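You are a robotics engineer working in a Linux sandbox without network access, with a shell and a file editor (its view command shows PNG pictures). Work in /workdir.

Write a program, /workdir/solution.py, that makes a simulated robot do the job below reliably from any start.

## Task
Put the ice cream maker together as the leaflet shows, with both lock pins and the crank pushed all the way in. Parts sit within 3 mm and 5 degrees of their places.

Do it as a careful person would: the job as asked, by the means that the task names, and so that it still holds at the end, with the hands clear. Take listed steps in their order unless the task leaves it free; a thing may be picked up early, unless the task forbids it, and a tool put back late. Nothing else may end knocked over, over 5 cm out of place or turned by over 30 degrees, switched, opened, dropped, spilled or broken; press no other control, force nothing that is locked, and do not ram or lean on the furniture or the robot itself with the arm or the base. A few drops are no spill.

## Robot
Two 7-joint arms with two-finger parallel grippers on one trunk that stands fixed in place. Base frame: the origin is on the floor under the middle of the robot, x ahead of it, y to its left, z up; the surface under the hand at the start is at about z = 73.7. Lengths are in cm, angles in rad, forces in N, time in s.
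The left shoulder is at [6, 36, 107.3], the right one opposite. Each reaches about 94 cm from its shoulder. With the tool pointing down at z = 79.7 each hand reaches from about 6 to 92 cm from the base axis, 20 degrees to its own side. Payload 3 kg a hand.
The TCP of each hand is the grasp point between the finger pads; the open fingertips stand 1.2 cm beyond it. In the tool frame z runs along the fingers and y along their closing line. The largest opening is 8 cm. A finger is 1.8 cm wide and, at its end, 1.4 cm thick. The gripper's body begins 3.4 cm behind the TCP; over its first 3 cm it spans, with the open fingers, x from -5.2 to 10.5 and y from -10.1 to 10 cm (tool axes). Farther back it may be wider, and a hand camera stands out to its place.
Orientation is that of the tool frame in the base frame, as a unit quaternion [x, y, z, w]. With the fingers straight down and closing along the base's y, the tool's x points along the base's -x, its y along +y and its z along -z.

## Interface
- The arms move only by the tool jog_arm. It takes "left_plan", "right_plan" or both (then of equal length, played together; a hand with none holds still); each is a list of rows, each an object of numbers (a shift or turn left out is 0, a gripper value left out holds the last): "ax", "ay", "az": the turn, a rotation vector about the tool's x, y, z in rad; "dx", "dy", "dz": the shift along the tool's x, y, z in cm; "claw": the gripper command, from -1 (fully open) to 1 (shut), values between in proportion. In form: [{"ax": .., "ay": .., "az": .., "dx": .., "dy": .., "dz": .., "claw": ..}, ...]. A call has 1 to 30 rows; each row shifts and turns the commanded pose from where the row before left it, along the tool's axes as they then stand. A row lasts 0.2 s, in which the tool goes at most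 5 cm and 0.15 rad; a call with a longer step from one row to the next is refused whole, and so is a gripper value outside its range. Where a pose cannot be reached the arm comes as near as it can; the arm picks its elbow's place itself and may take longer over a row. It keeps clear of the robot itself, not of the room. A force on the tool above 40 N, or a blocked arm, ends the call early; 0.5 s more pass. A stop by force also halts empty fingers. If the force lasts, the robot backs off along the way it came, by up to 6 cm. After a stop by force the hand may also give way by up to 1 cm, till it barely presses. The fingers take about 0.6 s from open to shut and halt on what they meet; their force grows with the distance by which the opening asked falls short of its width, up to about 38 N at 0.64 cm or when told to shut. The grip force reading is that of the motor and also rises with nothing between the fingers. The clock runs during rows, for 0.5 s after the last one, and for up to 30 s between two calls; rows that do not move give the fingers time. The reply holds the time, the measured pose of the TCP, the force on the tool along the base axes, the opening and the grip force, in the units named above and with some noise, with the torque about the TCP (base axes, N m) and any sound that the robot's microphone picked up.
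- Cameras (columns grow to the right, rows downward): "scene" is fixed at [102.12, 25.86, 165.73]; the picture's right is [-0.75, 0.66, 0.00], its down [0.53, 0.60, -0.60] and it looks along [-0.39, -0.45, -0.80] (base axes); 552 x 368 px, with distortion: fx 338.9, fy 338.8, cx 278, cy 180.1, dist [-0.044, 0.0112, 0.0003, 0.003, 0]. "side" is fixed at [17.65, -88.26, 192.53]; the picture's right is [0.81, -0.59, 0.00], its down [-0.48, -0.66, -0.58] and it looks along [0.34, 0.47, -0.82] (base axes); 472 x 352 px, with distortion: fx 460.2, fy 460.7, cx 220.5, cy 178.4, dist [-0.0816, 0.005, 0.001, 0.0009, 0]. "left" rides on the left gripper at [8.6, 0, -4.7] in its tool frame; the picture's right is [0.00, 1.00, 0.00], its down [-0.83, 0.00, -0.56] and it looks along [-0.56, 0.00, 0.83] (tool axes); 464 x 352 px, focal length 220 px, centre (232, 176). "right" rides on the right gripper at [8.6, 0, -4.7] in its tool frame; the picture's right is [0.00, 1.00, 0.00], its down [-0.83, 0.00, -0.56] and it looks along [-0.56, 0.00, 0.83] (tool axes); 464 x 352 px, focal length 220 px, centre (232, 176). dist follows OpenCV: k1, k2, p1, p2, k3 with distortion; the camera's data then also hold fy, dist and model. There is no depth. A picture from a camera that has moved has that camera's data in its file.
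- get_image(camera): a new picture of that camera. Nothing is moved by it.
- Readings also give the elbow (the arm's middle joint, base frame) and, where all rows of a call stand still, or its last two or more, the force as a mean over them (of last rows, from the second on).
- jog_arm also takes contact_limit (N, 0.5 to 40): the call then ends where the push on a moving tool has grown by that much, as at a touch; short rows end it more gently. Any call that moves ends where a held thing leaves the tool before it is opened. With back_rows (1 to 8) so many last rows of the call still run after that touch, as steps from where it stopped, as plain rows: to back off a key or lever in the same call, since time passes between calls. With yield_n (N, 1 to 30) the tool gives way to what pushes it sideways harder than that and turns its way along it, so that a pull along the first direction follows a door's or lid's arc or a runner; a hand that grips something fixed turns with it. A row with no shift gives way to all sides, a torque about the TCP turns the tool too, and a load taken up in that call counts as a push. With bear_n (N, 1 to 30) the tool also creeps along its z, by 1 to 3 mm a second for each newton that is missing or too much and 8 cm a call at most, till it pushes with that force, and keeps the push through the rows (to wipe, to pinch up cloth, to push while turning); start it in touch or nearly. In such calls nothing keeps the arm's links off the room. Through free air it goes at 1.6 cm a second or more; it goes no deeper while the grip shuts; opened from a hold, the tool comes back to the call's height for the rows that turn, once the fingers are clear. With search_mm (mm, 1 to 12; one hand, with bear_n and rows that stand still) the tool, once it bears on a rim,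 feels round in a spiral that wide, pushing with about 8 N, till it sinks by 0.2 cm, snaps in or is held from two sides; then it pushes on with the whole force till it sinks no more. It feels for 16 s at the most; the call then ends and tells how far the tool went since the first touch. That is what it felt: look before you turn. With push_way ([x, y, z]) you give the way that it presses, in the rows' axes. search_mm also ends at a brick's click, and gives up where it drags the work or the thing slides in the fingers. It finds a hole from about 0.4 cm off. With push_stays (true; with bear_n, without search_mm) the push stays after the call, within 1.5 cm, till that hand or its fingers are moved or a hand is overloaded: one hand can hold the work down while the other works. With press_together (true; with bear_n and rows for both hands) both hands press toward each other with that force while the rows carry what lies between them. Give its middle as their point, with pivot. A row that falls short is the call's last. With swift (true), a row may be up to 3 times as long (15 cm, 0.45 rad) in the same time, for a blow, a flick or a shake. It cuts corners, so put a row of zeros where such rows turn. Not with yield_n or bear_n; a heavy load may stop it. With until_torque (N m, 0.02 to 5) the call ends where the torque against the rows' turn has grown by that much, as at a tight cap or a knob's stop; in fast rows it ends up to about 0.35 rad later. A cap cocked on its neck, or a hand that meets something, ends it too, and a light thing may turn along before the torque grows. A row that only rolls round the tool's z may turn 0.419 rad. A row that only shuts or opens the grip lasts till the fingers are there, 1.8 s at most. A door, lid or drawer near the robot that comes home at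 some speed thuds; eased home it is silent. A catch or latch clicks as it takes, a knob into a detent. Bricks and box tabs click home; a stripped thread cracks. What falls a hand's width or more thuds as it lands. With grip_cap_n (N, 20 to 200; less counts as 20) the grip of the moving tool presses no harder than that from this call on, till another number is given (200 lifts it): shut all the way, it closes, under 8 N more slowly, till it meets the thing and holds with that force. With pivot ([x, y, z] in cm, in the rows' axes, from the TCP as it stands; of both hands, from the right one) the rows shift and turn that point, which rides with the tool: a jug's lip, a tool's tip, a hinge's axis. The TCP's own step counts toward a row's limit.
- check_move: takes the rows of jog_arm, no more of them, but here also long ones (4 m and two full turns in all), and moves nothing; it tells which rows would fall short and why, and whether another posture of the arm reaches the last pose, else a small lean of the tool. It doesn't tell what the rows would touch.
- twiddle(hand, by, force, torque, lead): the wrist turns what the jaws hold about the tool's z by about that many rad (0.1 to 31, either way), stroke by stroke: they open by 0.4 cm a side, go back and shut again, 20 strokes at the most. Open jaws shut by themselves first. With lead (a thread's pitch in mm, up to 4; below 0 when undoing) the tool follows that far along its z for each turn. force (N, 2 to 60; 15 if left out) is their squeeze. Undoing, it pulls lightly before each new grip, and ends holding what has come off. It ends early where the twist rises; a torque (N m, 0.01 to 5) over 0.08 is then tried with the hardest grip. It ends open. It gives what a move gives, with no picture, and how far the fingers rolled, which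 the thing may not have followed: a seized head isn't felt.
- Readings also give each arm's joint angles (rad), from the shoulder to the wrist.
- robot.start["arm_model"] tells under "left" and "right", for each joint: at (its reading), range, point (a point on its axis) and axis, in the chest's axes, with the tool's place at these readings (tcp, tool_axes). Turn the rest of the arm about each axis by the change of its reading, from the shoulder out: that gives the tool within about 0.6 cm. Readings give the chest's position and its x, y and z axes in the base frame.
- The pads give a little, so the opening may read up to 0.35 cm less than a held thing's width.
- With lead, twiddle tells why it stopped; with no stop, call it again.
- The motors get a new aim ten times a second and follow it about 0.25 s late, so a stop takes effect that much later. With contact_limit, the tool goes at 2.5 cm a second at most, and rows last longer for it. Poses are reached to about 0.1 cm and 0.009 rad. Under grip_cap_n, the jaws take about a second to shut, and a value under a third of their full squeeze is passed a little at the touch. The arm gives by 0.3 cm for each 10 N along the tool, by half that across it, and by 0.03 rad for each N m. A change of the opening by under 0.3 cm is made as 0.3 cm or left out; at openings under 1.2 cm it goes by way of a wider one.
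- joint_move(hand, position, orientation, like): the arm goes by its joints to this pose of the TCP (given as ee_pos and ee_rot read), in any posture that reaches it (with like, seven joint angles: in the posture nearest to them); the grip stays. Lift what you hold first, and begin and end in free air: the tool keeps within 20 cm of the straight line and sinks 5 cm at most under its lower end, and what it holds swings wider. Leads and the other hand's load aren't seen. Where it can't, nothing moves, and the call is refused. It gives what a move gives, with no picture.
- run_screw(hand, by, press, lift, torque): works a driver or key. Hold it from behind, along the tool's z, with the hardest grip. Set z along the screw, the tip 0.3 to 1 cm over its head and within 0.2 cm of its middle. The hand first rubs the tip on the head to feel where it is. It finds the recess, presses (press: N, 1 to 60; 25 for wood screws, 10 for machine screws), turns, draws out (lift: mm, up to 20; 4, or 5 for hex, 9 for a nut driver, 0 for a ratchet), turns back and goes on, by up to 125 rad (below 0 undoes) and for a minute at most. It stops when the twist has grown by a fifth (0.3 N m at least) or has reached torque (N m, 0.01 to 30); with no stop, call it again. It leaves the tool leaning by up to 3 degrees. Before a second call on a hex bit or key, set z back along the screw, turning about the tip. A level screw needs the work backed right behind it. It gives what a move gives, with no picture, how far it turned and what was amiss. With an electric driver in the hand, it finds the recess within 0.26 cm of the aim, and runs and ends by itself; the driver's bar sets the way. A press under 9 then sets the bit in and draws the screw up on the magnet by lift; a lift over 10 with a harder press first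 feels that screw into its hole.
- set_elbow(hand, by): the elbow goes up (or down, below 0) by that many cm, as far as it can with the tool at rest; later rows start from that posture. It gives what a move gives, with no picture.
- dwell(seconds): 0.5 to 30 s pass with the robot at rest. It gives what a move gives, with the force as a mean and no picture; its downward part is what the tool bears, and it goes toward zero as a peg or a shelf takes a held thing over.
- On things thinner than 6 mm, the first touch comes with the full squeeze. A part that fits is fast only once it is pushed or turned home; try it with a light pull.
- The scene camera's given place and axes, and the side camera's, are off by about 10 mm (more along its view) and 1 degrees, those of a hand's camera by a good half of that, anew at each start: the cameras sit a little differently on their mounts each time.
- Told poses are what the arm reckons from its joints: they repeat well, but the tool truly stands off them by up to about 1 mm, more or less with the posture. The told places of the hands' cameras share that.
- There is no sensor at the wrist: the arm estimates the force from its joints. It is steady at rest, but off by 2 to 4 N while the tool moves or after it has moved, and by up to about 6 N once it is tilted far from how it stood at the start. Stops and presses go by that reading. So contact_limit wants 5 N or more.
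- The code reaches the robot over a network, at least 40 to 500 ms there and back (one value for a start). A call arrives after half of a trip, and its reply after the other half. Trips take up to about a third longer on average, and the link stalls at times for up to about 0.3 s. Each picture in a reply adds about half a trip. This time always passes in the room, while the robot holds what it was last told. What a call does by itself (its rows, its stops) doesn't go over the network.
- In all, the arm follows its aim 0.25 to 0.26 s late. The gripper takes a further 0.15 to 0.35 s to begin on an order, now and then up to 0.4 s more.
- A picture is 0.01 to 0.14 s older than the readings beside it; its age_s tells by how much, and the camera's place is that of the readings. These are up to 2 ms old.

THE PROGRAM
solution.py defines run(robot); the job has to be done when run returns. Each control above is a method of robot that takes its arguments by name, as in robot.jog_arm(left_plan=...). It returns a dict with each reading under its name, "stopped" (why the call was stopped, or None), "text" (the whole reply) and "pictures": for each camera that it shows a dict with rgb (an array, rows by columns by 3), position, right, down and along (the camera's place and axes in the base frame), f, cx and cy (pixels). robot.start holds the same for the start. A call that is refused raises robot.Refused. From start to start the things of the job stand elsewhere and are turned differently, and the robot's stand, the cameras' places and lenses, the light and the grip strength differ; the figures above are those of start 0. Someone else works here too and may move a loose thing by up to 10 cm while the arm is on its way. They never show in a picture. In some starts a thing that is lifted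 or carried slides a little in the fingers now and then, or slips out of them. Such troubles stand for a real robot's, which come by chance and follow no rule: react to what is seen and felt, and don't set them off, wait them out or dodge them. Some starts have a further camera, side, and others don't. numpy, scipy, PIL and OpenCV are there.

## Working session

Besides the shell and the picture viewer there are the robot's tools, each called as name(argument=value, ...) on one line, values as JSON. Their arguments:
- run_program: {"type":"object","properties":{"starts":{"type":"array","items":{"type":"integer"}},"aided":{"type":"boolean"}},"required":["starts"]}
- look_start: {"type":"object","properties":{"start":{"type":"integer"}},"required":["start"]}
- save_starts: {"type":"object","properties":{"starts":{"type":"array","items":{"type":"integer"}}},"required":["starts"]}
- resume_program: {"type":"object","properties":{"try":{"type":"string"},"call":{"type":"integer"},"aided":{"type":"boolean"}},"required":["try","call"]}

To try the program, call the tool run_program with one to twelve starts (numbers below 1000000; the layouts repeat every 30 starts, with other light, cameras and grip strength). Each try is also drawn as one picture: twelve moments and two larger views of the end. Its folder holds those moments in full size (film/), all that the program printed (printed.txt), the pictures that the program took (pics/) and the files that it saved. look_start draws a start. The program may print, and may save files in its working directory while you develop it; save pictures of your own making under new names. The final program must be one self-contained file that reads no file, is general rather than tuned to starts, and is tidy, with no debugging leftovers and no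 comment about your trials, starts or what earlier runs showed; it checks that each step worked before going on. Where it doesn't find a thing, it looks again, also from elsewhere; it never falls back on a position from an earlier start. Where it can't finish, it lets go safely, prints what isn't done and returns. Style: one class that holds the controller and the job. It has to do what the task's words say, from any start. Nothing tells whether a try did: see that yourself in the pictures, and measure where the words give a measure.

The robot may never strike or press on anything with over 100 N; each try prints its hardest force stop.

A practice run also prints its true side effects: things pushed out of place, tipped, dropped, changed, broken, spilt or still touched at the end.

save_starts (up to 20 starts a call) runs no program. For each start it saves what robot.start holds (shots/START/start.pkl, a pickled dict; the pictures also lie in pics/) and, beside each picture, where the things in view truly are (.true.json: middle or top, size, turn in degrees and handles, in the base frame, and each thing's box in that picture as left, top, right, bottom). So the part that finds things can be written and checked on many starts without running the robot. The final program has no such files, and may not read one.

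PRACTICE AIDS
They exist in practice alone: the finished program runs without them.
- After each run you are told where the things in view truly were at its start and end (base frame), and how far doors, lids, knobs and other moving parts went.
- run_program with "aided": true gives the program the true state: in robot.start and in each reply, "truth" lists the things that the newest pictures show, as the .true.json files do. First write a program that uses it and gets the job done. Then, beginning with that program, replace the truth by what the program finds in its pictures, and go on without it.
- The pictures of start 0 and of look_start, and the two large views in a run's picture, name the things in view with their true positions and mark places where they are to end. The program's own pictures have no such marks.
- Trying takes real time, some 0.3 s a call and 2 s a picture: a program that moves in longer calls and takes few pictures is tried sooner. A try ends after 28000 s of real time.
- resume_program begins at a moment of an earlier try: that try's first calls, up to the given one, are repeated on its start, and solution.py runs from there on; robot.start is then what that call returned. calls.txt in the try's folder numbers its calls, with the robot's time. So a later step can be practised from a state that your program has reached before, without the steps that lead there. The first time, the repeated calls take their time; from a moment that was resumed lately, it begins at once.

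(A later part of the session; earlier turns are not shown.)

View /workdir/tmp/a.png

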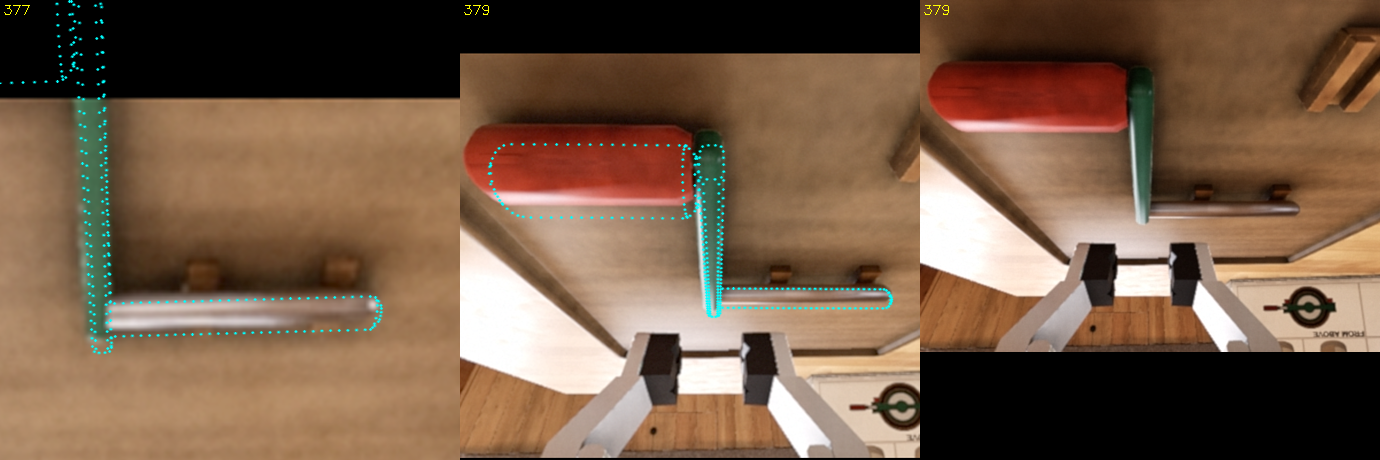

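```bash
cd /workdir; ls; wc -l src/*; cat src/5_job.py
```

```text
dev
pics
runs
shots
solution.py
src
start0
tmp
   85 src/1_geometry.py
  128 src/2_shapes.py
  285 src/3_vision.py
  148 src/4_parts.py
  999 src/5_job.py
 1645 total


class Assembler:
    """Drives the two arms and does the leaflet's steps. A RuntimeError tells of a mishap to recover from."""

    def __init__(self, robot):
        self.robot = robot
        self.readings = robot.start
        self.shoulders = {hand: np.add(robot.start["chest position"], robot.start["arm_model"][hand]["point"][0])
                          for hand in SIDE}
        self.corrections = dict.fromkeys(SIDE, SAME)  # each hand camera's true pose against its told one
        self.table = 74.0                             # the height of the top, roughly until it is measured
        self.poses = {}                               # where each thing was last seen or put
        self.clutter = np.zeros((0, 3))               # points of things without a model, such as the leaflet
        self.ground = np.zeros((0, 2))                # spots that are sure to lie on the table
        self.racks = np.zeros((0, 3))                 # where the trays have rests for parts
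        self.held = None                              # the part in a hand, with its pose in the tool frame
        self.backing = None                           # the pose of the hand that backs the tub
        self.missed_at = np.zeros(3)                  # where a thing was last not seen on the way to it
        self.drawn = []                               # trays that were drawn nearer, which may be done once
        self.cramped = None                           # the part that no hand could get at
        self.done = []

    # ------------------------------------------------------------ moving

    def tool(self, hand):
        pose = shift(*self.readings[f"{hand}_ee_pos"])
        pose[:3, :3] = Rotation.from_quat(self.readings[f"{hand}_ee_rot"]).as_matrix()
        return pose

    def opening(self, hand):
        return self.readings[f"{hand}_grip_width"]

    def force(self, hand):
        return np.array(self.readings[f"{hand}_wrist_force"])

    def posture(self, hand, tools):
        """The tool's lean as a rotation vector, its yaw, its roll from the middle of its range, and the wrist."""
        axis, place = tools[..., :3, 2], tools[..., :3, 3]
        lean = unit(np.cross(axis, UP)) * np.arctan2(norm(axis[..., :2], axis=-1), -axis[..., 2])[..., None]
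        middle = heading(np.moveaxis(place - self.shoulders[hand], -1, 0)) - 45 * SIDE[hand]
        roll = wrap(heading([tools[..., 1, 1] - tools[..., 0, 0], -tools[..., 1, 0] - tools[..., 0, 1]]) - middle)
        flange = place - 20.7 * axis
        wrist = flange + 8.8 * unit(np.cross(np.cross(axis, self.shoulders[hand] - flange), axis))
        return lean, middle + roll, roll, wrist

    def line(self, hand, start, end, shares):
        """Poses on the straight way between two, rolling the way round that the wrist can go."""
        (lean, lean_end), (yaw, yaw_end), *_ = self.posture(hand, np.array([start, end]))
        return [shift(*(start + k * (end - start))[:3, 3]) @ turn(lean + k * (lean_end - lean))
                @ pointing(yaw + k * (yaw_end - yaw)) for k in shares]

    def rows(self, hand, path):
        steps = [inv(a) @ b for a, b in zip([self.tool(hand), *path], path)]
        return [dict(zip(("dx", "dy", "dz", "ax", "ay", "az"), map(float, [*s[:3, 3], *rotvec(s)]))) for s in steps]

    def play(self, hand, rows, **options):
        """Runs rows; tells whether a touch that was asked for ended them."""
        for first in range(0, len(rows), 30):
            self.readings = self.robot.jog_arm(**{f"{hand}_plan": rows[first:first + 30]}, **options)
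            if self.held and self.opening(self.held.hand) < self.held.width / 2:
                raise RuntimeError(f"the {self.held.name} slipped out of the fingers")
            if self.readings["stopped"]:
                if "contact_limit" in options:
                    return True
                raise RuntimeError(f"the {hand} arm was stopped: {self.readings['stopped']}")
        return False

    def move(self, hand, *targets, pace=4.5):
        """Goes through the targets in eased straight legs, at most pace cm a row."""
        path, start = [], self.tool(hand)
        for end in targets:
            lean, yaw, *_ = self.posture(hand, np.array([start, end]))
            swing = norm(lean[1] - lean[0]) + np.radians(abs(yaw[1] - yaw[0]))
            count = int(1.5 * max(norm((end - start)[:3, 3]) / pace, swing / 0.14)) + 1
            shares = np.arange(1, count + 1) / count
            path += self.line(hand, start, end, shares ** 2 * (3 - 2 * shares))
            start = end
        self.play(hand, self.rows(hand, path))
        if norm((self.tool(hand) - start)[:3, 3]) > 1.5:
            raise RuntimeError(f"the {hand} arm did not get where it should")

    def settle(self, hand, target):
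        """Goes to a pose nearby and takes out the error of place that the joints' play leaves."""
        self.move(hand, target, pace=1)
        for _ in range(2):
            error = (target - self.tool(hand))[:3, 3]
            if norm(error) > 0.07:
                self.play(hand, self.rows(hand, [shift(*error) @ self.tool(hand)]))

    def feel(self, hand, way, limit, pace=0.3):
        """Goes straight by the vector way till the push has grown by limit; tells whether it has."""
        count = int(norm(way) / pace) + 1
        path = [shift(*way * k / count) @ self.tool(hand) for k in range(1, count + 1)]
        return self.play(hand, self.rows(hand, path), contact_limit=limit)

    def creep(self, hand, target):
        """Goes to the place of a pose nearby, ever more slowly; tells whether it met something."""
        way = (target - self.tool(hand))[:3, 3]
        path = [shift(*way * (1 - k ** 2)) @ self.tool(hand) for k in np.linspace(0.93, 0, 15)]
        return self.play(hand, self.rows(hand, path), contact_limit=7)

    def feel_round(self, hand):
        """Bears down and circles, so that the held part sinks into a hole nearby."""
        self.readings = self.robot.jog_arm(**{f"{hand}_plan": [{"dz": 0.0}] * 10}, bear_n=12, search_mm=5,
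                                           push_way=(-UP @ self.tool(hand)[:3, :3]).tolist())

    def within_reach(self, hand, tool):
        """The pose, drawn in on its level if the arm is too short for it."""
        *level, rise = self.posture(hand, tool)[3] - self.shoulders[hand]
        spare = np.sqrt((ARM_LENGTH - 0.4) ** 2 - rise ** 2) - norm(level)
        return shift(*unit(np.array(level)) * min(0, spare)) @ tool

    def raised(self, hand, tool):
        """The pose, lifted till the hand and its load pass over all the parts."""
        points = [HAND_CORNERS, [1.5 * UP]]
        if self.held and self.held.hand == hand:
            points.append(transform(self.held.pose, SHAPES[kind_of(self.held.name)].cloud))
        lowest = transform(tool, np.concatenate(points))[:, 2].min()
        return self.within_reach(hand, shift(z=max(0, self.table + FREE_HEIGHT - lowest)) @ tool)

    def travel(self, hand, target):
        """Goes up, over and down to a pose; beside the other hand the tool does not turn."""
        way, end = [self.raised(hand, self.tool(hand))], self.raised(hand, target)
        leaving, nearing = (norm((pose - self.tool(OTHER[hand]))[:2, 3]) < 22 for pose in (way[0], end))
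        if leaving:
            way.append(shift(y=22 * SIDE[hand]) @ way[0])
        if nearing:
            way.append(shift(*(way[-1] - end)[:2, 3]) @ end)
        self.move(hand, *way, end, target, pace=3.5 if self.held else 4.8)

    def park(self, hand):
        """Takes a hand out of the other's way; a load stays over the table."""
        rest, loaded = shift(38, 42 * SIDE[hand], self.table + 38) @ DOWN, self.held and self.held.hand == hand
        if loaded:
            reach = (self.middle(TRAY[hand]) - self.shoulders[hand])[:2] + [0, 5 * SIDE[hand]]
            spot = self.shoulders[hand][:2] + unit(reach) * min(norm(reach), 68)
            rest = self.raised(hand, shift(*spot) @ pointing(self.posture(hand, self.tool(hand))[1]))
        if norm((self.tool(hand) - rest)[:3, 3]) > 3:
            self.travel(hand, rest)
            if not loaded:
                self.unwind(hand)

    def unwind(self, hand):
        """Takes out the twist that the upper arm gathers over many moves, before it runs a joint into its stop."""
        if abs(self.readings[f"{hand}_joint angles"][2]) > 0.4:
            with suppress(self.robot.Refused):
                self.readings = self.robot.joint_move(
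                    hand=hand, position=self.readings[f"{hand}_ee_pos"], orientation=self.readings[f"{hand}_ee_rot"],
                    like=self.robot.start[f"{hand}_joint angles"])

    def set_fingers(self, hand, opening):
        self.play(hand, [{"claw": float(np.clip(1 - opening / 4, -1, 1))}])

    # ------------------------------------------------------------ choosing poses

    def cloud(self, name, pose=None):
        return transform(self.poses[name] if pose is None else pose, SHAPES[kind_of(name)].cloud)

    def obstacles(self, *left_out):
        return np.concatenate([self.clutter] + [self.cloud(name) for name in self.poses if name not in left_out])

    def strain(self, hand, tools):
        """What each pose costs the arm in stretch, roll and lean; infinite beyond its reach."""
        lean, _, roll, wrist = self.posture(hand, np.array(tools))
        stretch = norm(wrist - self.shoulders[hand], axis=-1)
        cost = ((stretch - 63).clip(0) / 4) ** 3 + (roll / 115) ** 4 + (norm(lean, axis=-1) / 0.55) ** 2
        return np.where((stretch < ARM_LENGTH) & (abs(roll) < 152), cost, np.inf)

    def crowding(self, hand, tool, opening, others, own=np.zeros((0, 3))):
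        """What a pose costs for want of room; infinite where hand or forearm would touch. The fingers may touch own."""
        everything = np.concatenate([others, own])
        everything = everything[norm(everything - tool[:3, 3], axis=1) < 45]
        wrist = self.posture(hand, tool)[3]
        # The forearm's rise toward the elbow is kept in reserve, for a part that is otherwise out of reach.
        rise = np.sqrt((ARM_LENGTH - norm(self.shoulders[hand] - wrist)) / 55) if self.cramped else 0
        along = unit(unit(self.shoulders[hand] - wrist) + rise * UP)
        forearm = norm(everything - wrist - ((everything - wrist) @ along).clip(0)[:, None] * along, axis=1)
        near = transform(inv(tool), others[norm(others - tool[:3, 3], axis=1) < 10])
        near[:, 1] = abs(near[:, 1]) - opening / 2 - FINGER_FLARE * (-0.3 - near[:, 2]).clip(0)
        room = min(box_distance(HAND_BOXES, transform(inv(tool), everything)) - 0.3,
                   box_distance(FINGER_BOX, near) - 0.05,
                   transform(tool, HAND_CORNERS)[:, 2].min() - self.table - 0.9,
                   forearm.min(initial=99) - 7)
        return 0.6 / (room + 0.25) if room > 0 else np.inf

    def rate(self, hand, tools, *room):
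        return np.array([cost + self.crowding(hand, tool, *room) if cost < np.inf else cost
                         for tool, cost in zip(tools, self.strain(hand, tools))])

    def reachable(self, hand, *targets):
        """Asks the arm whether it can travel to the first target and go on through the others."""
        start, end = self.raised(hand, self.tool(hand)), self.raised(hand, targets[0])
        rows = self.rows(hand, self.line(hand, start, end, np.linspace(0.1, 1, 8)) + list(targets))
        return "fall short" not in self.robot.check_move(**{f"{hand}_plan": rows})["text"]

    def cheapest(self, hand, tools, costs):
        """The number of the cheapest pose, or row of poses, that the arm says it reaches, or None."""
        return next((i for i in np.argsort(costs)[:10]
                     if costs[i] < np.inf and self.reachable(hand, *np.reshape(tools[i], (-1, 4, 4)))), None)

    def brace_costs(self, name, tool):
        """What each way to back the tub costs while the hand that pushes stands at tool."""
        job = STEPS[name]
        others = np.concatenate([self.obstacles("tub", name), transform(tool, HAND_CLOUD)])
        return self.rate(OTHER[job.hand], self.poses["tub"] @ job.braces, 0, others, self.cloud("tub"))

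    def seatings(self, name, hand, in_hand, width):
        """The poses that the part may take in the tub, the tool's pose for each, and its cost."""
        job, tub, others = STEPS[name], self.poses["tub"], self.obstacles(name)
        seats = [job.seat @ turn(job.way * np.radians(angle)) for angle in job.turns]
        tools = tub @ seats @ inv(in_hand)
        costs = np.concatenate([self.rate(hand, [tool], width + 0.8, others, self.cloud(name, tub @ seat))
                                for seat, tool in zip(seats, tools)])
        if name == "frame":
            # The wrong way round, the brackets only hold the frame for a new grip.
            costs[1] += FETCH - 10
        if job.braces:
            costs += [self.brace_costs(name, tool).min() if cost < np.inf and hand == job.hand else np.inf
                      for tool, cost in zip(tools, costs)]
        return seats, tools, costs

    def seat_costs(self, name, hand):
        """What each grip costs at the seat, or as a fetch if it does not serve there; least for the step's hand."""
        costs = [min(FETCH, grip.cost + self.seatings(name, hand, inv(grip.pose), grip.width)[2].min())
                 if grip.cost < FETCH else grip.cost for grip in GRIPS[kind_of(name)]]
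        return np.array(costs) + 3 * (hand != STEPS[name].hand)

    def grip_costs(self, name, hand, pose, more=np.zeros((0, 3))):
        """What each grip costs on a part at a pose; infinite where a fingertip would go under what the part lies on."""
        others, own, costs = np.concatenate([self.obstacles(name), more]), self.cloud(name, pose), []
        for grip in GRIPS[kind_of(name)]:
            tool = pose @ grip.pose
            lowest = tool[2, 3] - abs(tool[2, :3]) @ (0.9, grip.opening / 2 + 1.3, 1.2)
            costs.extend(self.rate(hand, [tool], grip.opening, others, own)
                         if lowest > min(own[:, 2].min(), self.table + TRAY_FLOOR) - 0.25 else [np.inf])
        return np.array(costs)

    def retake_costs(self, name, hand, places, costs):
        """Adds to the cost of each place that of taking the part on from there; only the likely ones are worked out."""
        onward, totals = self.seat_costs(name, hand), costs + 60
        holds = np.array([grip.pose for grip in GRIPS[kind_of(name)]])
        least = [(self.strain(hand, place @ holds) + onward).min() for place in places]
        for i in np.argsort(costs + least)[:25]:
            totals[i] = costs[i] + min(60, (self.grip_costs(name, hand, places[i]) + onward).min())
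        return totals

    def choose_grip(self, name):
        """The hand and the grip that serve best both where the part lies and at its seat, or None."""
< truncated lines 265-717 >
...ld.hand
        self.aim(name, seat)
        if self.short_by(name) < 6 or not self.feel(hand, -UP * (self.short_by(name) - 2.5), 8, 0.5):
            self.settle(hand, self.poses["tub"] @ shift(z=self.short_by(name)) @ seat @ inv(self.held.pose))
            if not self.feel(hand, -UP * (self.short_by(name) + 0.8), 9, 0.2):
                raise RuntimeError(f"the {name} meets no seat")
        if self.short_by(name) > 0.3:
            self.feel_round(hand)
        if self.short_by(name) > 1.0:
            raise RuntimeError(f"the {name} does not go in")
        self.release()

    def brace(self, name, pushing):
        """Sets the other hand's fingertips behind the tub, in line with a push by the tool at the pose pushing."""
        job = STEPS[name]
        hand = OTHER[job.hand]
        self.park(job.hand)
        best = self.cheapest(hand, self.poses["tub"] @ job.braces, self.brace_costs(name, pushing))
        if best is None:
            raise RuntimeError("the other hand cannot get behind the tub")
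        self.set_fingers(hand, 0)
        self.travel(hand, self.poses["tub"] @ shift(*job.way * 1.5 + 3 * UP) @ job.braces[best])
        self.confirm("tub", [self.picture(hand)], (0.3, 0.3, 0.05, 0, 0, 2))
        self.move(hand, self.poses["tub"] @ shift(*job.way) @ job.braces[best], pace=2)
        self.backing = self.poses["tub"] @ job.braces[best]
        self.settle(hand, self.backing)

    def side_steps(self, name):
        """Steps across a part's way in, to try in turn where it catches: none, down, up and to either side."""
        level = np.cross(self.way_in(name), UP)
        return 0.55 * np.array([0 * UP, -UP, UP, level, -level])

    def thrust(self, name):
        return -self.force(STEPS[name].hand) @ self.way_in(name)

    def push_on(self, name, end, most=32):
        """Pushes in stages toward the tool's pose end, on till a stop is felt, and eases off again."""
        hand, other, way = STEPS[name].hand, OTHER[STEPS[name].hand], self.way_in(name)
        for stages in range(int(norm((end - self.tool(hand))[:3, 3]) / 1.8) + 1, 0, -1):
            # Both arms yield to the fit's drag; unless that is made up for, the tub leans and the part binds.
            if self.thrust(name) > most or self.feel(other, (self.backing - self.tool(other))[:3, 3] * [1, 1, 0], 20):
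                break
            rest = (end - self.tool(hand))[:3, 3] * [1, 1, 0]
            spare = float(np.clip(most - self.thrust(name), 8, most))
            stopped = self.feel(hand, rest - way * (rest @ way) * (1 - 1 / stages), spare, 0.15)
            if self.held and self.opening(hand) > self.held.width + 0.3:
                self.held.fetched = True
                raise RuntimeError(f"the {name} twists in the fingers")
            if stopped:
                break
        else:
            self.feel(hand, way * 3, 12, 0.12)
        back = np.clip(GIVE * (self.force(other) @ way + self.thrust(name)) / 2, 0, 1.5)
        self.feel(hand, -way * back, 20)

    def push_home(self, name, end):
        """Pushes a part to its stop. A tip that catches on the way is freed by a step of the hand to one side."""
        hand, other, way = STEPS[name].hand, OTHER[STEPS[name].hand], self.way_in(name)
        self.push_on(name, end)
        for aside in -self.side_steps(name):
            rest = (end - self.tool(hand) + self.tool(other) - self.backing)[:3, 3] @ way
            if rest < 1:
                return
            self.settle(hand, shift(*aside - (rest + 0.3) * way) @ end)
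            self.move(other, self.backing, pace=0.5)
            self.push_on(name, shift(*aside) @ end)

    def unbrace(self, name):
        hand = OTHER[STEPS[name].hand]
        self.move(hand, shift(*self.way_in(name) * 1.5) @ self.tool(hand), pace=0.6)

    def start_in(self, name):
        """Gets the held part's tip into its hole; gives the pose from which the tool did so."""
        job, held, hand, other = STEPS[name], self.held, self.held.hand, OTHER[self.held.hand]
        way, aimed, tub, share = self.way_in(name), self.tool(hand), self.poses["tub"], held.share
        for aside in self.side_steps(name):
            start = shift(*aside) @ aimed
            self.settle(hand, start)
            blocked = self.feel(hand, way * (1.6 + GIVE * job.force), job.force, 0.1)
            view = self.see_held()
            if blocked:
                # The crank's fit can feel like the rim; only the depth in the leaning tub tells them apart.
                self.place("tub", shift(*way * ((self.tool(other) - self.backing)[:3, 3] @ way)) @ tub)
                self.refit("tub", [view], (0.3, 0.3, 0.1, 0, 0, 3))
            askew = between((self.tool(hand) @ held.pose)[:3, :3] @ job.way, way) > 12 or held.share < 0.5 * share
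            # A pin that meets the rim may have tipped in the fingers without that showing.
            if askew or (blocked and name != "crank" and self.short_by(name) > job.run / 2):
                held.fetched = True
                break
            passed_by = aside.any() and not blocked and self.thrust(name) < 4
            if self.short_by(name) < job.run - 0.4 and not passed_by:
                return start
            self.move(hand, start, pace=0.5)
            self.move(other, self.backing, pace=0.5)
            self.place("tub", tub)
        raise RuntimeError(f"the {name} missed its hole")

    def draw_back(self, name):
        """Takes the held part back from its hole; if the tub comes along, the part is left in it."""
        job, hand, tub = STEPS[name], self.held.hand, self.poses["tub"]
        pull = shift(*self.way_in(name) * (self.short_by(name) - job.run - 1.5))
        self.move(hand, pull @ self.tool(hand), pace=0.5)
        self.refit("tub", [self.see_held()], (0.4, 0.4, 0.1, 0, 0, 3), [tub, pull @ tub])
        if self.short_by(name) < job.run:
            self.release(-self.way_in(name))

    def push_in(self, name, seat):
        """Pushes the held part to its stop against the other hand, and lets go."""
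        self.brace(name, self.poses["tub"] @ seat @ inv(self.held.pose))
        self.aim(name, seat)
        if self.held.fetched:
            raise RuntimeError(f"the {name} has shifted in the fingers")
        stroke = shift(*self.way_in(name) * self.short_by(name))
        try:
            self.push_home(name, stroke @ self.start_in(name))
        except RuntimeError:
            self.draw_back(name)
            raise
        self.unbrace(name)
        self.release(-self.way_in(name))

    def press_in(self, name):
        """Pushes a pin or the crank that sticks out, with the shut fingertips, which first lift it if it sags."""
        job = STEPS[name]
        ends = self.poses["tub"] @ job.seat @ job.presses
        starts = shift(*-self.way_in(name) * (self.seat_error(name)[0] + 1)) @ ends
        costs = self.rate(job.hand, ends, 0, self.obstacles(name), self.cloud(name)) + self.strain(job.hand, starts)
        best = self.cheapest(job.hand, list(zip(starts, ends)), costs)
        if best is None:
            raise RuntimeError(f"the hand cannot get at the {name}")
        self.brace(name, ends[best])
        self.set_fingers(job.hand, 0)
        way, end = self.way_in(name), self.poses["tub"] @ job.seat @ job.presses[best]
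        out = (self.poses[name] - self.poses["tub"] @ job.seat)[:3, 3]
        start = shift(*out - way) @ end
        self.travel(job.hand, start)
        self.move(job.hand, shift(*1.5 * way) @ start, shift(*1.8 * way - out * UP) @ start, pace=0.3)
        self.push_home(name, end)
        self.move(job.hand, start, pace=0.6)
        self.unbrace(name)

    def seat_error(self, name):
        """How far a part stands short of its seat and beside it, and by what angle it is off."""
        job = STEPS[name]
        pose = inv(job.seat) @ inv(self.poses["tub"]) @ self.poses[name]
        centre = job.way * (SHAPES[kind_of(name)].middle @ job.way)
        gap = centre - transform(pose, centre)
        angle = np.degrees(norm(rotvec(pose))) if name == "frame" else between(pose[:3, :3] @ job.way, job.way)
        return gap @ job.way, norm(np.cross(gap, job.way)), angle

    def is_seated(self, name):
        short, beside, angle = self.seat_error(name)
        return -0.6 < short < (0.27 if STEPS[name].braces else 0.45) and beside < 0.5 and angle < 5

    def inspect(self, name, hand):
        """Looks at the tub and the part just put there; tells whether it sits in its seat."""
        job = STEPS[name]
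        views = self.look_at(hand, transform(self.poses["tub"], job.seat[:3, 3] * [0.5, 0.5, 0] + 13 * UP), 22)
        if not self.refit("tub", views, (0.5, 0.5, 0.1, 0, 0, 4)):
            raise RuntimeError("the tub is no longer where it was")
        starts = [self.poses[name], *self.seat_guesses(name)]
        return self.refit(name, views, (0.3, 0.3, 0.3, 2, 2, 3), starts) and self.is_seated(name)

    def crank_angle(self):
        return np.degrees(rotvec(inv(self.poses["tub"] @ STEPS["crank"].seat) @ self.poses["crank"])[0])

    def turn_crank(self, first, last):
        """Turns the crank by its handle from one angle to another; the hand leans along with it."""
        job = STEPS["crank"]
        hand, others = job.hand, self.obstacles("crank")
        cranks = np.array([self.poses["tub"] @ job.seat @ rx(angle) for angle in np.linspace(first, last, 14)])
        strokes = [cranks @ shift(z=-7.5) @ rx(-(first + last) / 2) @ hold for hold in HANDLE_HOLDS]
        costs = sum(self.rate(hand, [tools[k] for tools in strokes], 4, others, self.cloud("crank", cranks[k]))
                    for k in (0, -1))
        best = self.cheapest(hand, strokes, costs)
        if best is None:
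            raise RuntimeError("the hand cannot get at the crank's handle")
        tool, *path = strokes[best]
        self.set_fingers(hand, 4)
        self.travel(hand, tool @ shift(z=-4))
        self.settle(hand, tool @ shift(z=-3))
        if self.creep(hand, tool):
            raise RuntimeError("the fingers met something on the way to the handle")
        self.set_fingers(hand, 0)
        try:
            self.play(hand, self.rows(hand, path))
            self.poses["crank"] = cranks[-1]
        finally:
            self.set_fingers(hand, 5)
            self.move(hand, self.tool(hand) @ shift(z=-5), pace=1.5)

    def hang_crank(self):
        """Turns the crank till it hangs as the leaflet shows it; tells whether it does and still sits home."""
        for _ in range(3):
            angle = self.crank_angle()
            if abs(angle) < 2.5:
                break
            # Pads and wrist give a little, so the hand goes past the bottom.
            stops = np.linspace(angle, -2 * np.sign(angle), int(abs(angle) / 40) + 2)
            for first, last in zip(stops, stops[1:]):
                self.turn_crank(first, last)
            if not self.inspect("crank", STEPS["crank"].hand):
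                return False
        return abs(self.crank_angle()) < 3.5

    # ------------------------------------------------------------ the job

    def recover(self):
        """Notes a part that was lost or is badly held, and takes both hands away."""
        held, self.readings = self.held, self.robot.dwell(seconds=1)
        if held and self.opening(held.hand) < 0.15:
            spot = self.tool(held.hand)[:2, 3]
            level = 12 if norm(spot - self.poses["tub"][:2, 3]) < 7 else TRAY_FLOOR
            self.poses[held.name], self.held = shift(*spot, self.table + level), None
        elif held:
            held.mishaps += 1
            if held.mishaps == 2 or held.share < 0.15 or self.opening(held.hand) < held.width / 2:
                held.width, held.fetched = self.opening(held.hand), True
        for hand in SIDE:
            self.move(hand, self.raised(hand, self.tool(hand)), pace=2)
        for hand in SIDE:
            self.park(hand)

    def choose_seat(self):
        """The pose in the tub that the held part is best brought to, or None if it has to be taken anew."""
        held = self.held
        self.park(OTHER[held.hand])
        seats, tools, costs = self.seatings(held.name, held.hand, held.pose, held.width)
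        best = None if held.fetched else self.cheapest(held.hand, [(tool @ shift(z=-4), tool) for tool in tools], costs)
        return None if best is None else seats[best]

    def attempt(self, name):
        """Takes a part a stage further; tells whether it then sits in its seat."""
        job = STEPS[name]
        if not self.held:
            self.arrange_tub()
            self.locate(name, job.hand)
            if job.braces and name in self.riders():
                self.press_in(name)
                return self.inspect(name, job.hand)
            if self.is_seated(name):
                return True
            self.pick(name)
        seat = self.choose_seat()
        lay_flat = name in ("dasher", "frame") and between(self.poses[name][:3, 2], UP) > 45
        if seat is None and lay_flat and self.hand_over():
            seat = self.choose_seat()
        if seat is None:
            self.set_down()
            return False
        hand = self.held.hand
        (self.push_in if job.braces else self.lower_in)(name, seat)
        return self.inspect(name, hand)

    def install(self, name):
        """Works on a step till the cameras show it done."""
        for retry in range(10):
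            try:
                if retry:
                    self.recover()
                    self.locate("tub", OTHER[self.held.hand] if self.held else STEPS[name].hand)
                if self.attempt(name) and (name != "crank" or self.hang_crank()):
                    self.done.append(name)
                    return
            except (RuntimeError, self.robot.Refused) as mishap:
                print(f"{name}: {mishap}")
        raise RuntimeError(f"the {name} could not be fitted")

    def withdraw(self):
        """Puts down what is still held, at the worst anywhere on its tray, and takes both hands away."""
        for retry in range(3):
            try:
                self.recover()
                if self.held and retry:
                    self.park(self.held.hand)
                    self.feel(self.held.hand, -FREE_HEIGHT * UP, 7, 0.5)
                    self.release()
                elif self.held:
                    self.set_down()
                for hand in SIDE:
                    self.park(hand)
                return
            except (RuntimeError, self.robot.Refused) as mishap:
                print(f"withdrawing: {mishap}")

    def run(self):
        try:
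            self.survey()
            for name in STEPS:
                self.install(name)
        except Exception as mishap:
            print(f"Stopped: {mishap}. Not done: {', '.join(name for name in STEPS if name not in self.done)}")
        finally:
            self.withdraw()


def run(robot):
    Assembler(robot).run()
```

```bash
cd /workdir; cat src/4_parts.py; cat runs/081_start1023/printed.txt; cat runs/081_start1021/printed.txt
```

```text
# ---------------------------------------------------------------- the hand, and how each part is taken and fitted

SIDE = {"left": 1, "right": -1}
OTHER = {"left": "right", "right": "left"}
TRAY = {"left": "tray 1", "right": "tray 2"}
# The hand behind the fingers, as boxes in the tool frame: body, plug, camera, its strut, wrist.
HAND_BOXES = np.array([[(-2.3, 2.3), (-10.2, 10.2), (-11, -3.4)], [(-5.2, 0), (-1.6, 1.6), (-7.8, -4.3)],
                       [(7, 10.5), (-1.7, 1.7), (-8, -4.4)], [(0, 8), (-1.2, 1.2), (-10, -6.5)],
                       [(-5, 5), (-10, 5), (-24, -11)]])
HAND_CORNERS = np.array([corner for sides in HAND_BOXES for corner in product(*sides)])
HAND_CLOUD = np.array([point for sides in HAND_BOXES
                       for point in product(*(np.linspace(a, b, int((b - a) / 2) + 2) for a, b in sides))])
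FINGER_BOX = np.array([[(-0.95, 0.95), (0, 1.45), (-3.4, 1.2)]])
FINGER_FLARE = 0.58
FREE_HEIGHT = 21.5
ARM_LENGTH = 71.85
# By how many cm a newton two arms give that press against each other.
GIVE = 0.06


def box_distance(boxes, points):
    outside = np.maximum(boxes[:, None, :, 0] - points, points - boxes[:, None, :, 1])
    return norm(outside.clip(0), axis=2).min(initial=99)


def pointing(yaw=0, pitch=0):
    """The tool down with its camera looking along yaw, then swung by pitch to point that way too."""
    return rz(yaw) @ ry(-pitch) @ DOWN


def tip_drop(pitch):
    """How far the lowest edge of pitched fingertips lies under the TCP."""
    return 1.2 * np.cos(np.radians(pitch)) + 0.9 * abs(np.sin(np.radians(pitch)))


def looking(point, yaw, slant, distance, roll=0):
    """The tool pose from which the hand's camera looks at a point."""
    return shift(*point) @ rz(yaw) @ ry(180 - slant) @ rz(90 + roll) @ shift(z=-distance) @ inv(MOUNT)


def touching(point, yaw, pitches, swings=(0,)):
    """Tool poses whose shut fingertips meet an upright face at a point, coming along yaw."""
    return [shift(*point) @ rz(yaw) @ rx(swing) @ pointing(0, pitch) @ shift(0.9, 0, -1.2) @ rz(flip)
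            for pitch, swing, flip in product(pitches, swings, (0, 180))]


def grips(poses, width, opening, cost=0.0):
    """Tool poses in a part's frame, each also with the hand turned round."""
    return [SimpleNamespace(pose=pose @ rz(flip), width=width, opening=opening, cost=cost)
            for pose, flip in product(poses, HALVES)]


def across_frame(x, z, aside, depth, leans, pitches=(0,)):
    """Tool poses that lean to either side round a line along the frame, the tips depth past it."""
    return [shift(x, 0, z) @ rx(side * lean) @ shift(0, -side * aside, tip_drop(pitch) - depth) @ pointing(0, pitch)
            for side, lean, pitch in product((1, -1), leans, pitches)]


def over_crank(along, down, depth, yaw):
    """Tool poses on a crank that lies on either side, along its shaft and down its arm, the tips depth under it."""
    return [rx(90 * side) @ shift(along, -down * side, tip_drop(pitch) - depth) @ pointing(yaw, pitch)
            for side, pitch in product((1, -1), PITCHES)]


# A grip that costs this much only serves to fetch a part, which is then taken anew.
FETCH = 25
ROUND = range(0, 360, 30)
HALVES = (0, 180)
PITCHES = (0, -10, 10, -20, 20, -30, 30, -40, 40)
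GRIPS = {
    "tray": grips([rz(a) @ shift(x, 13 if a % 180 else 14.7, 2) @ DOWN
                   for a, x in product(ROUND[::3], (0, -6, 6))], 0.6, 2.6),
    "tub": grips([rz(a) @ shift(0, 7.25, z) @ DOWN for a, z in product(range(0, 360, 15), (11.6, 12.9))
                  if abs(a % 180 - 90) > 25], 1.0, 3.2),
    "bracket": grips([shift(-8.9, 0.15, 14) @ pointing(0, p) for p in (0, 20, 40)], 3.7, 6),
    "pinned bracket": grips([shift(-8.7, -0.66, 14) @ pointing(0, p) for p in (0, 20, 40)], 5.3, 7.5),
    "can": grips([rz(a) @ shift(0, 3.85, 10.1) @ pointing(0, p) for a, p in product(ROUND, PITCHES)], 0.38, 2)
    + grips([rz(a) @ shift(0, 3.85, 10.4) @ pointing(0, p)
             for a, p in product(HALVES, (-62, -50, 50, 62))], 0.38, 2, FETCH),
    "dasher": grips([shift(z=13) @ pointing(a, p) for a, p in product((0, 45, 90, 135), PITCHES)], 0.8, 4)
    + grips([shift(z=1.1) @ pointing(a, p) for a, p in product((45, 135, 225, 315), (90, 105, 120))], 0.8, 3, FETCH)
    + grips([rz(a) @ shift(3.2, 0, 4.8) @ pointing(180, p)
             for a, p in product(ROUND[::3], (90, 110))], 0.3, 2, FETCH + 8),
    "cover": grips([shift(z=1.42 + tip_drop(p)) @ pointing(a, p) for a, p in product(ROUND[:6], PITCHES)], 2.3, 5),
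    "gear": grips([shift(z=0.2 + tip_drop(p)) @ pointing(a, p) for a, p in product(ROUND[:6], PITCHES)], 4.0, 6.5)
    + grips([shift(z=0.45 + tip_drop(p)) @ pointing(a, p)
             for a, p in product(range(0, 180, 15), (0, -20, 20))], 4.0, 4.8, 8),
    "frame": grips([shift(z=3.4) @ pointing(a, p) for a, p in product((0, -20, 20, -32, 32), PITCHES)], 4.1, 6.5)
    + grips([shift(-5.2, 0, 2.9) @ pointing(0, p) for p in PITCHES], 1.4, 4, 7)
    + grips(across_frame(3.6, 4.4, 0.1, 0.85, (25, 30, 35, 37, 38)), 2.2, 4.4, FETCH)
    + grips(across_frame(6, 4.4, 0.1, 0.85, (15, 30)), 2.2, 4.4, FETCH)
    + grips(across_frame(-5.2, 2.9, 0, 0.7, (90,), PITCHES[:7]), 1.0, 2.6, FETCH)
    + grips(across_frame(5.2, 4.4, 0.55, 1.2, (70, 80, 90), PITCHES[:7]), 3.1, 4.4, FETCH),
    "pin": grips([shift(0, -1.5, tip_drop(p) - 0.72) @ pointing(90, p) for p in (0, 10, 15, 20, 25, 30, 40)], 1.5, 3.2)
    + grips([shift(0, y, tip_drop(p) - 0.6) @ pointing(90, p)
             for y, p in product((-1.4, -0.8, -0.2), PITCHES)], 1.5, 2.4, FETCH)
    + grips([shift(0, 0.8, tip_drop(p) - 0.6) @ pointing(0, p) for p in PITCHES], 4.7, 6, FETCH + 2),
    "crank": grips(over_crank(0.32, 1.75, 0.85, 90), 0.72, 2.2) + grips(over_crank(3.3, 7.5, 0.75, 0), 1.95, 3.8, FETCH)
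    + grips(over_crank(-3, 0, 0.45, 0) + over_crank(-6, 0, 0.4, 0), 0.95, 2.6, FETCH + 1),
}
# The share of a thing's edges that pictures must confirm for it to be found beyond doubt.
SURE = {"tray": 0.36, "tub": 0.3, "can": 0.45, "dasher": 0.36, "cover": 0.45,
        "gear": 0.29, "frame": 0.34, "pin": 0.3, "crank": 0.36}
# How a thing may lie on a level top, the usual way first, each with the turn after which it looks the same (0: any).
RESTS = {
    "tray": [(SAME, 180)],
    "tub": [(SAME, 180)],
    "can": [(SAME, 0), (shift(z=4) @ ry(90), 360)],
    "dasher": [(SAME, 90), (shift(z=2.58) @ ry(90) @ rz(45), 360)],
    "cover": [(SAME, 0)],
    "gear": [(SAME, 0)],
    "frame": [(shift(z=z) @ rx(tilt), 360) for z, tilt in ((0, 0), (0.66, 70), (2.08, 90), (0.66, -70), (2.08, -90))],
    "pin": [(shift(z=0.8), 360)],
    "crank": [(shift(z=1) @ rx(side), 360) for side in (-90, 90)],
}


def step(hand, seat, turns, way, run, force=0, braces=None, presses=None):
    """A step of the leaflet: the seat in the tub's frame, the turns that the part may have there, the way it goes
    in and the length over which it is guided. A push fit also has the force with which its hole is tried, the places
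    where the other hand backs the tub, and those where fingertips can press it."""
    return SimpleNamespace(hand=hand, seat=seat, turns=turns, way=np.array(way, float), run=run,
                           force=force, braces=braces, presses=presses)


STEPS = {
    "can": step("left", shift(z=1.2), ROUND, -UP, 11.7),
    "dasher": step("left", shift(z=1.6), (0, 90, 180, 270), -UP, 10.4),
    "cover": step("left", shift(z=11.2), ROUND, -UP, 4.6),
    "gear": step("left", shift(z=13.7), ROUND, -UP, 2.1),
    "frame": step("right", shift(z=12.8), HALVES, -UP, 2.4),
    "pin 1": step("right", shift(8.07, -1.75, 14.0), range(0, 360, 15), (0, 1, 0), 3.2, 22,
                  touching((8.1, 2.1, 14.4), -90, (35, 45, 55), (0, 8, 15)), touching((0, -1.6, 0), 90, (35, 45))),
    "pin 2": step("right", shift(-8.07, -1.75, 14.0), range(0, 360, 15), (0, 1, 0), 3.2, 22,
                  touching((-8.1, 2.1, 14.4), -90, (35, 45, 55), (0, 15, 30)), touching((0, -1.6, 0), 90, (35, 45))),
    "crank": step("right", shift(10.9, 0, 17.2), (60, 75, 90, 270, 285, 300), (-1, 0, 0), 6.3, 19,
                  touching((-9.85, 0, 14.5), 0, (25, 40), (-20, 0, 20)),
                  touching((0.64, 0, 0), 180, (18, 30), (-20, 0, 20))),
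}
# Tool poses, about the root of the crank's handle, that hold it midway through a stroke.
HANDLE_HOLDS = [shift(x=5) @ rx(swing) @ pointing(180, pitch) @ shift(z=-0.3)
                for pitch, swing in product((12, 20), (-12, 0, 12, 25, 37, 50))]


def kind_of(name):
    return name.split()[0]
can: the tub is no longer where it was
can: the can slipped out of the fingers
pin 1: the pin 1 slipped out of the fingers
pin 1: no hand could get at the pin 1
pin 1: no hand could get at the pin 1
pin 1: the fingers met something on the way to the pin 1
pin 1: no hand could get at the pin 1
pin 1: no hand could get at the pin 1
pin 1: no hand could get at the pin 1
pin 1: no hand could get at the pin 1
pin 1: no hand could get at the pin 1
pin 1: no hand could get at the pin 1
Stopped: the pin 1 could not be fitted. Not done: pin 1, pin 2, crank
dasher: the dasher slipped out of the fingers
dasher: no hand could get at the dasher
crank: the fingers met something on the way to the crank
Stopped: the crank could not be fitted. Not done: crank
```

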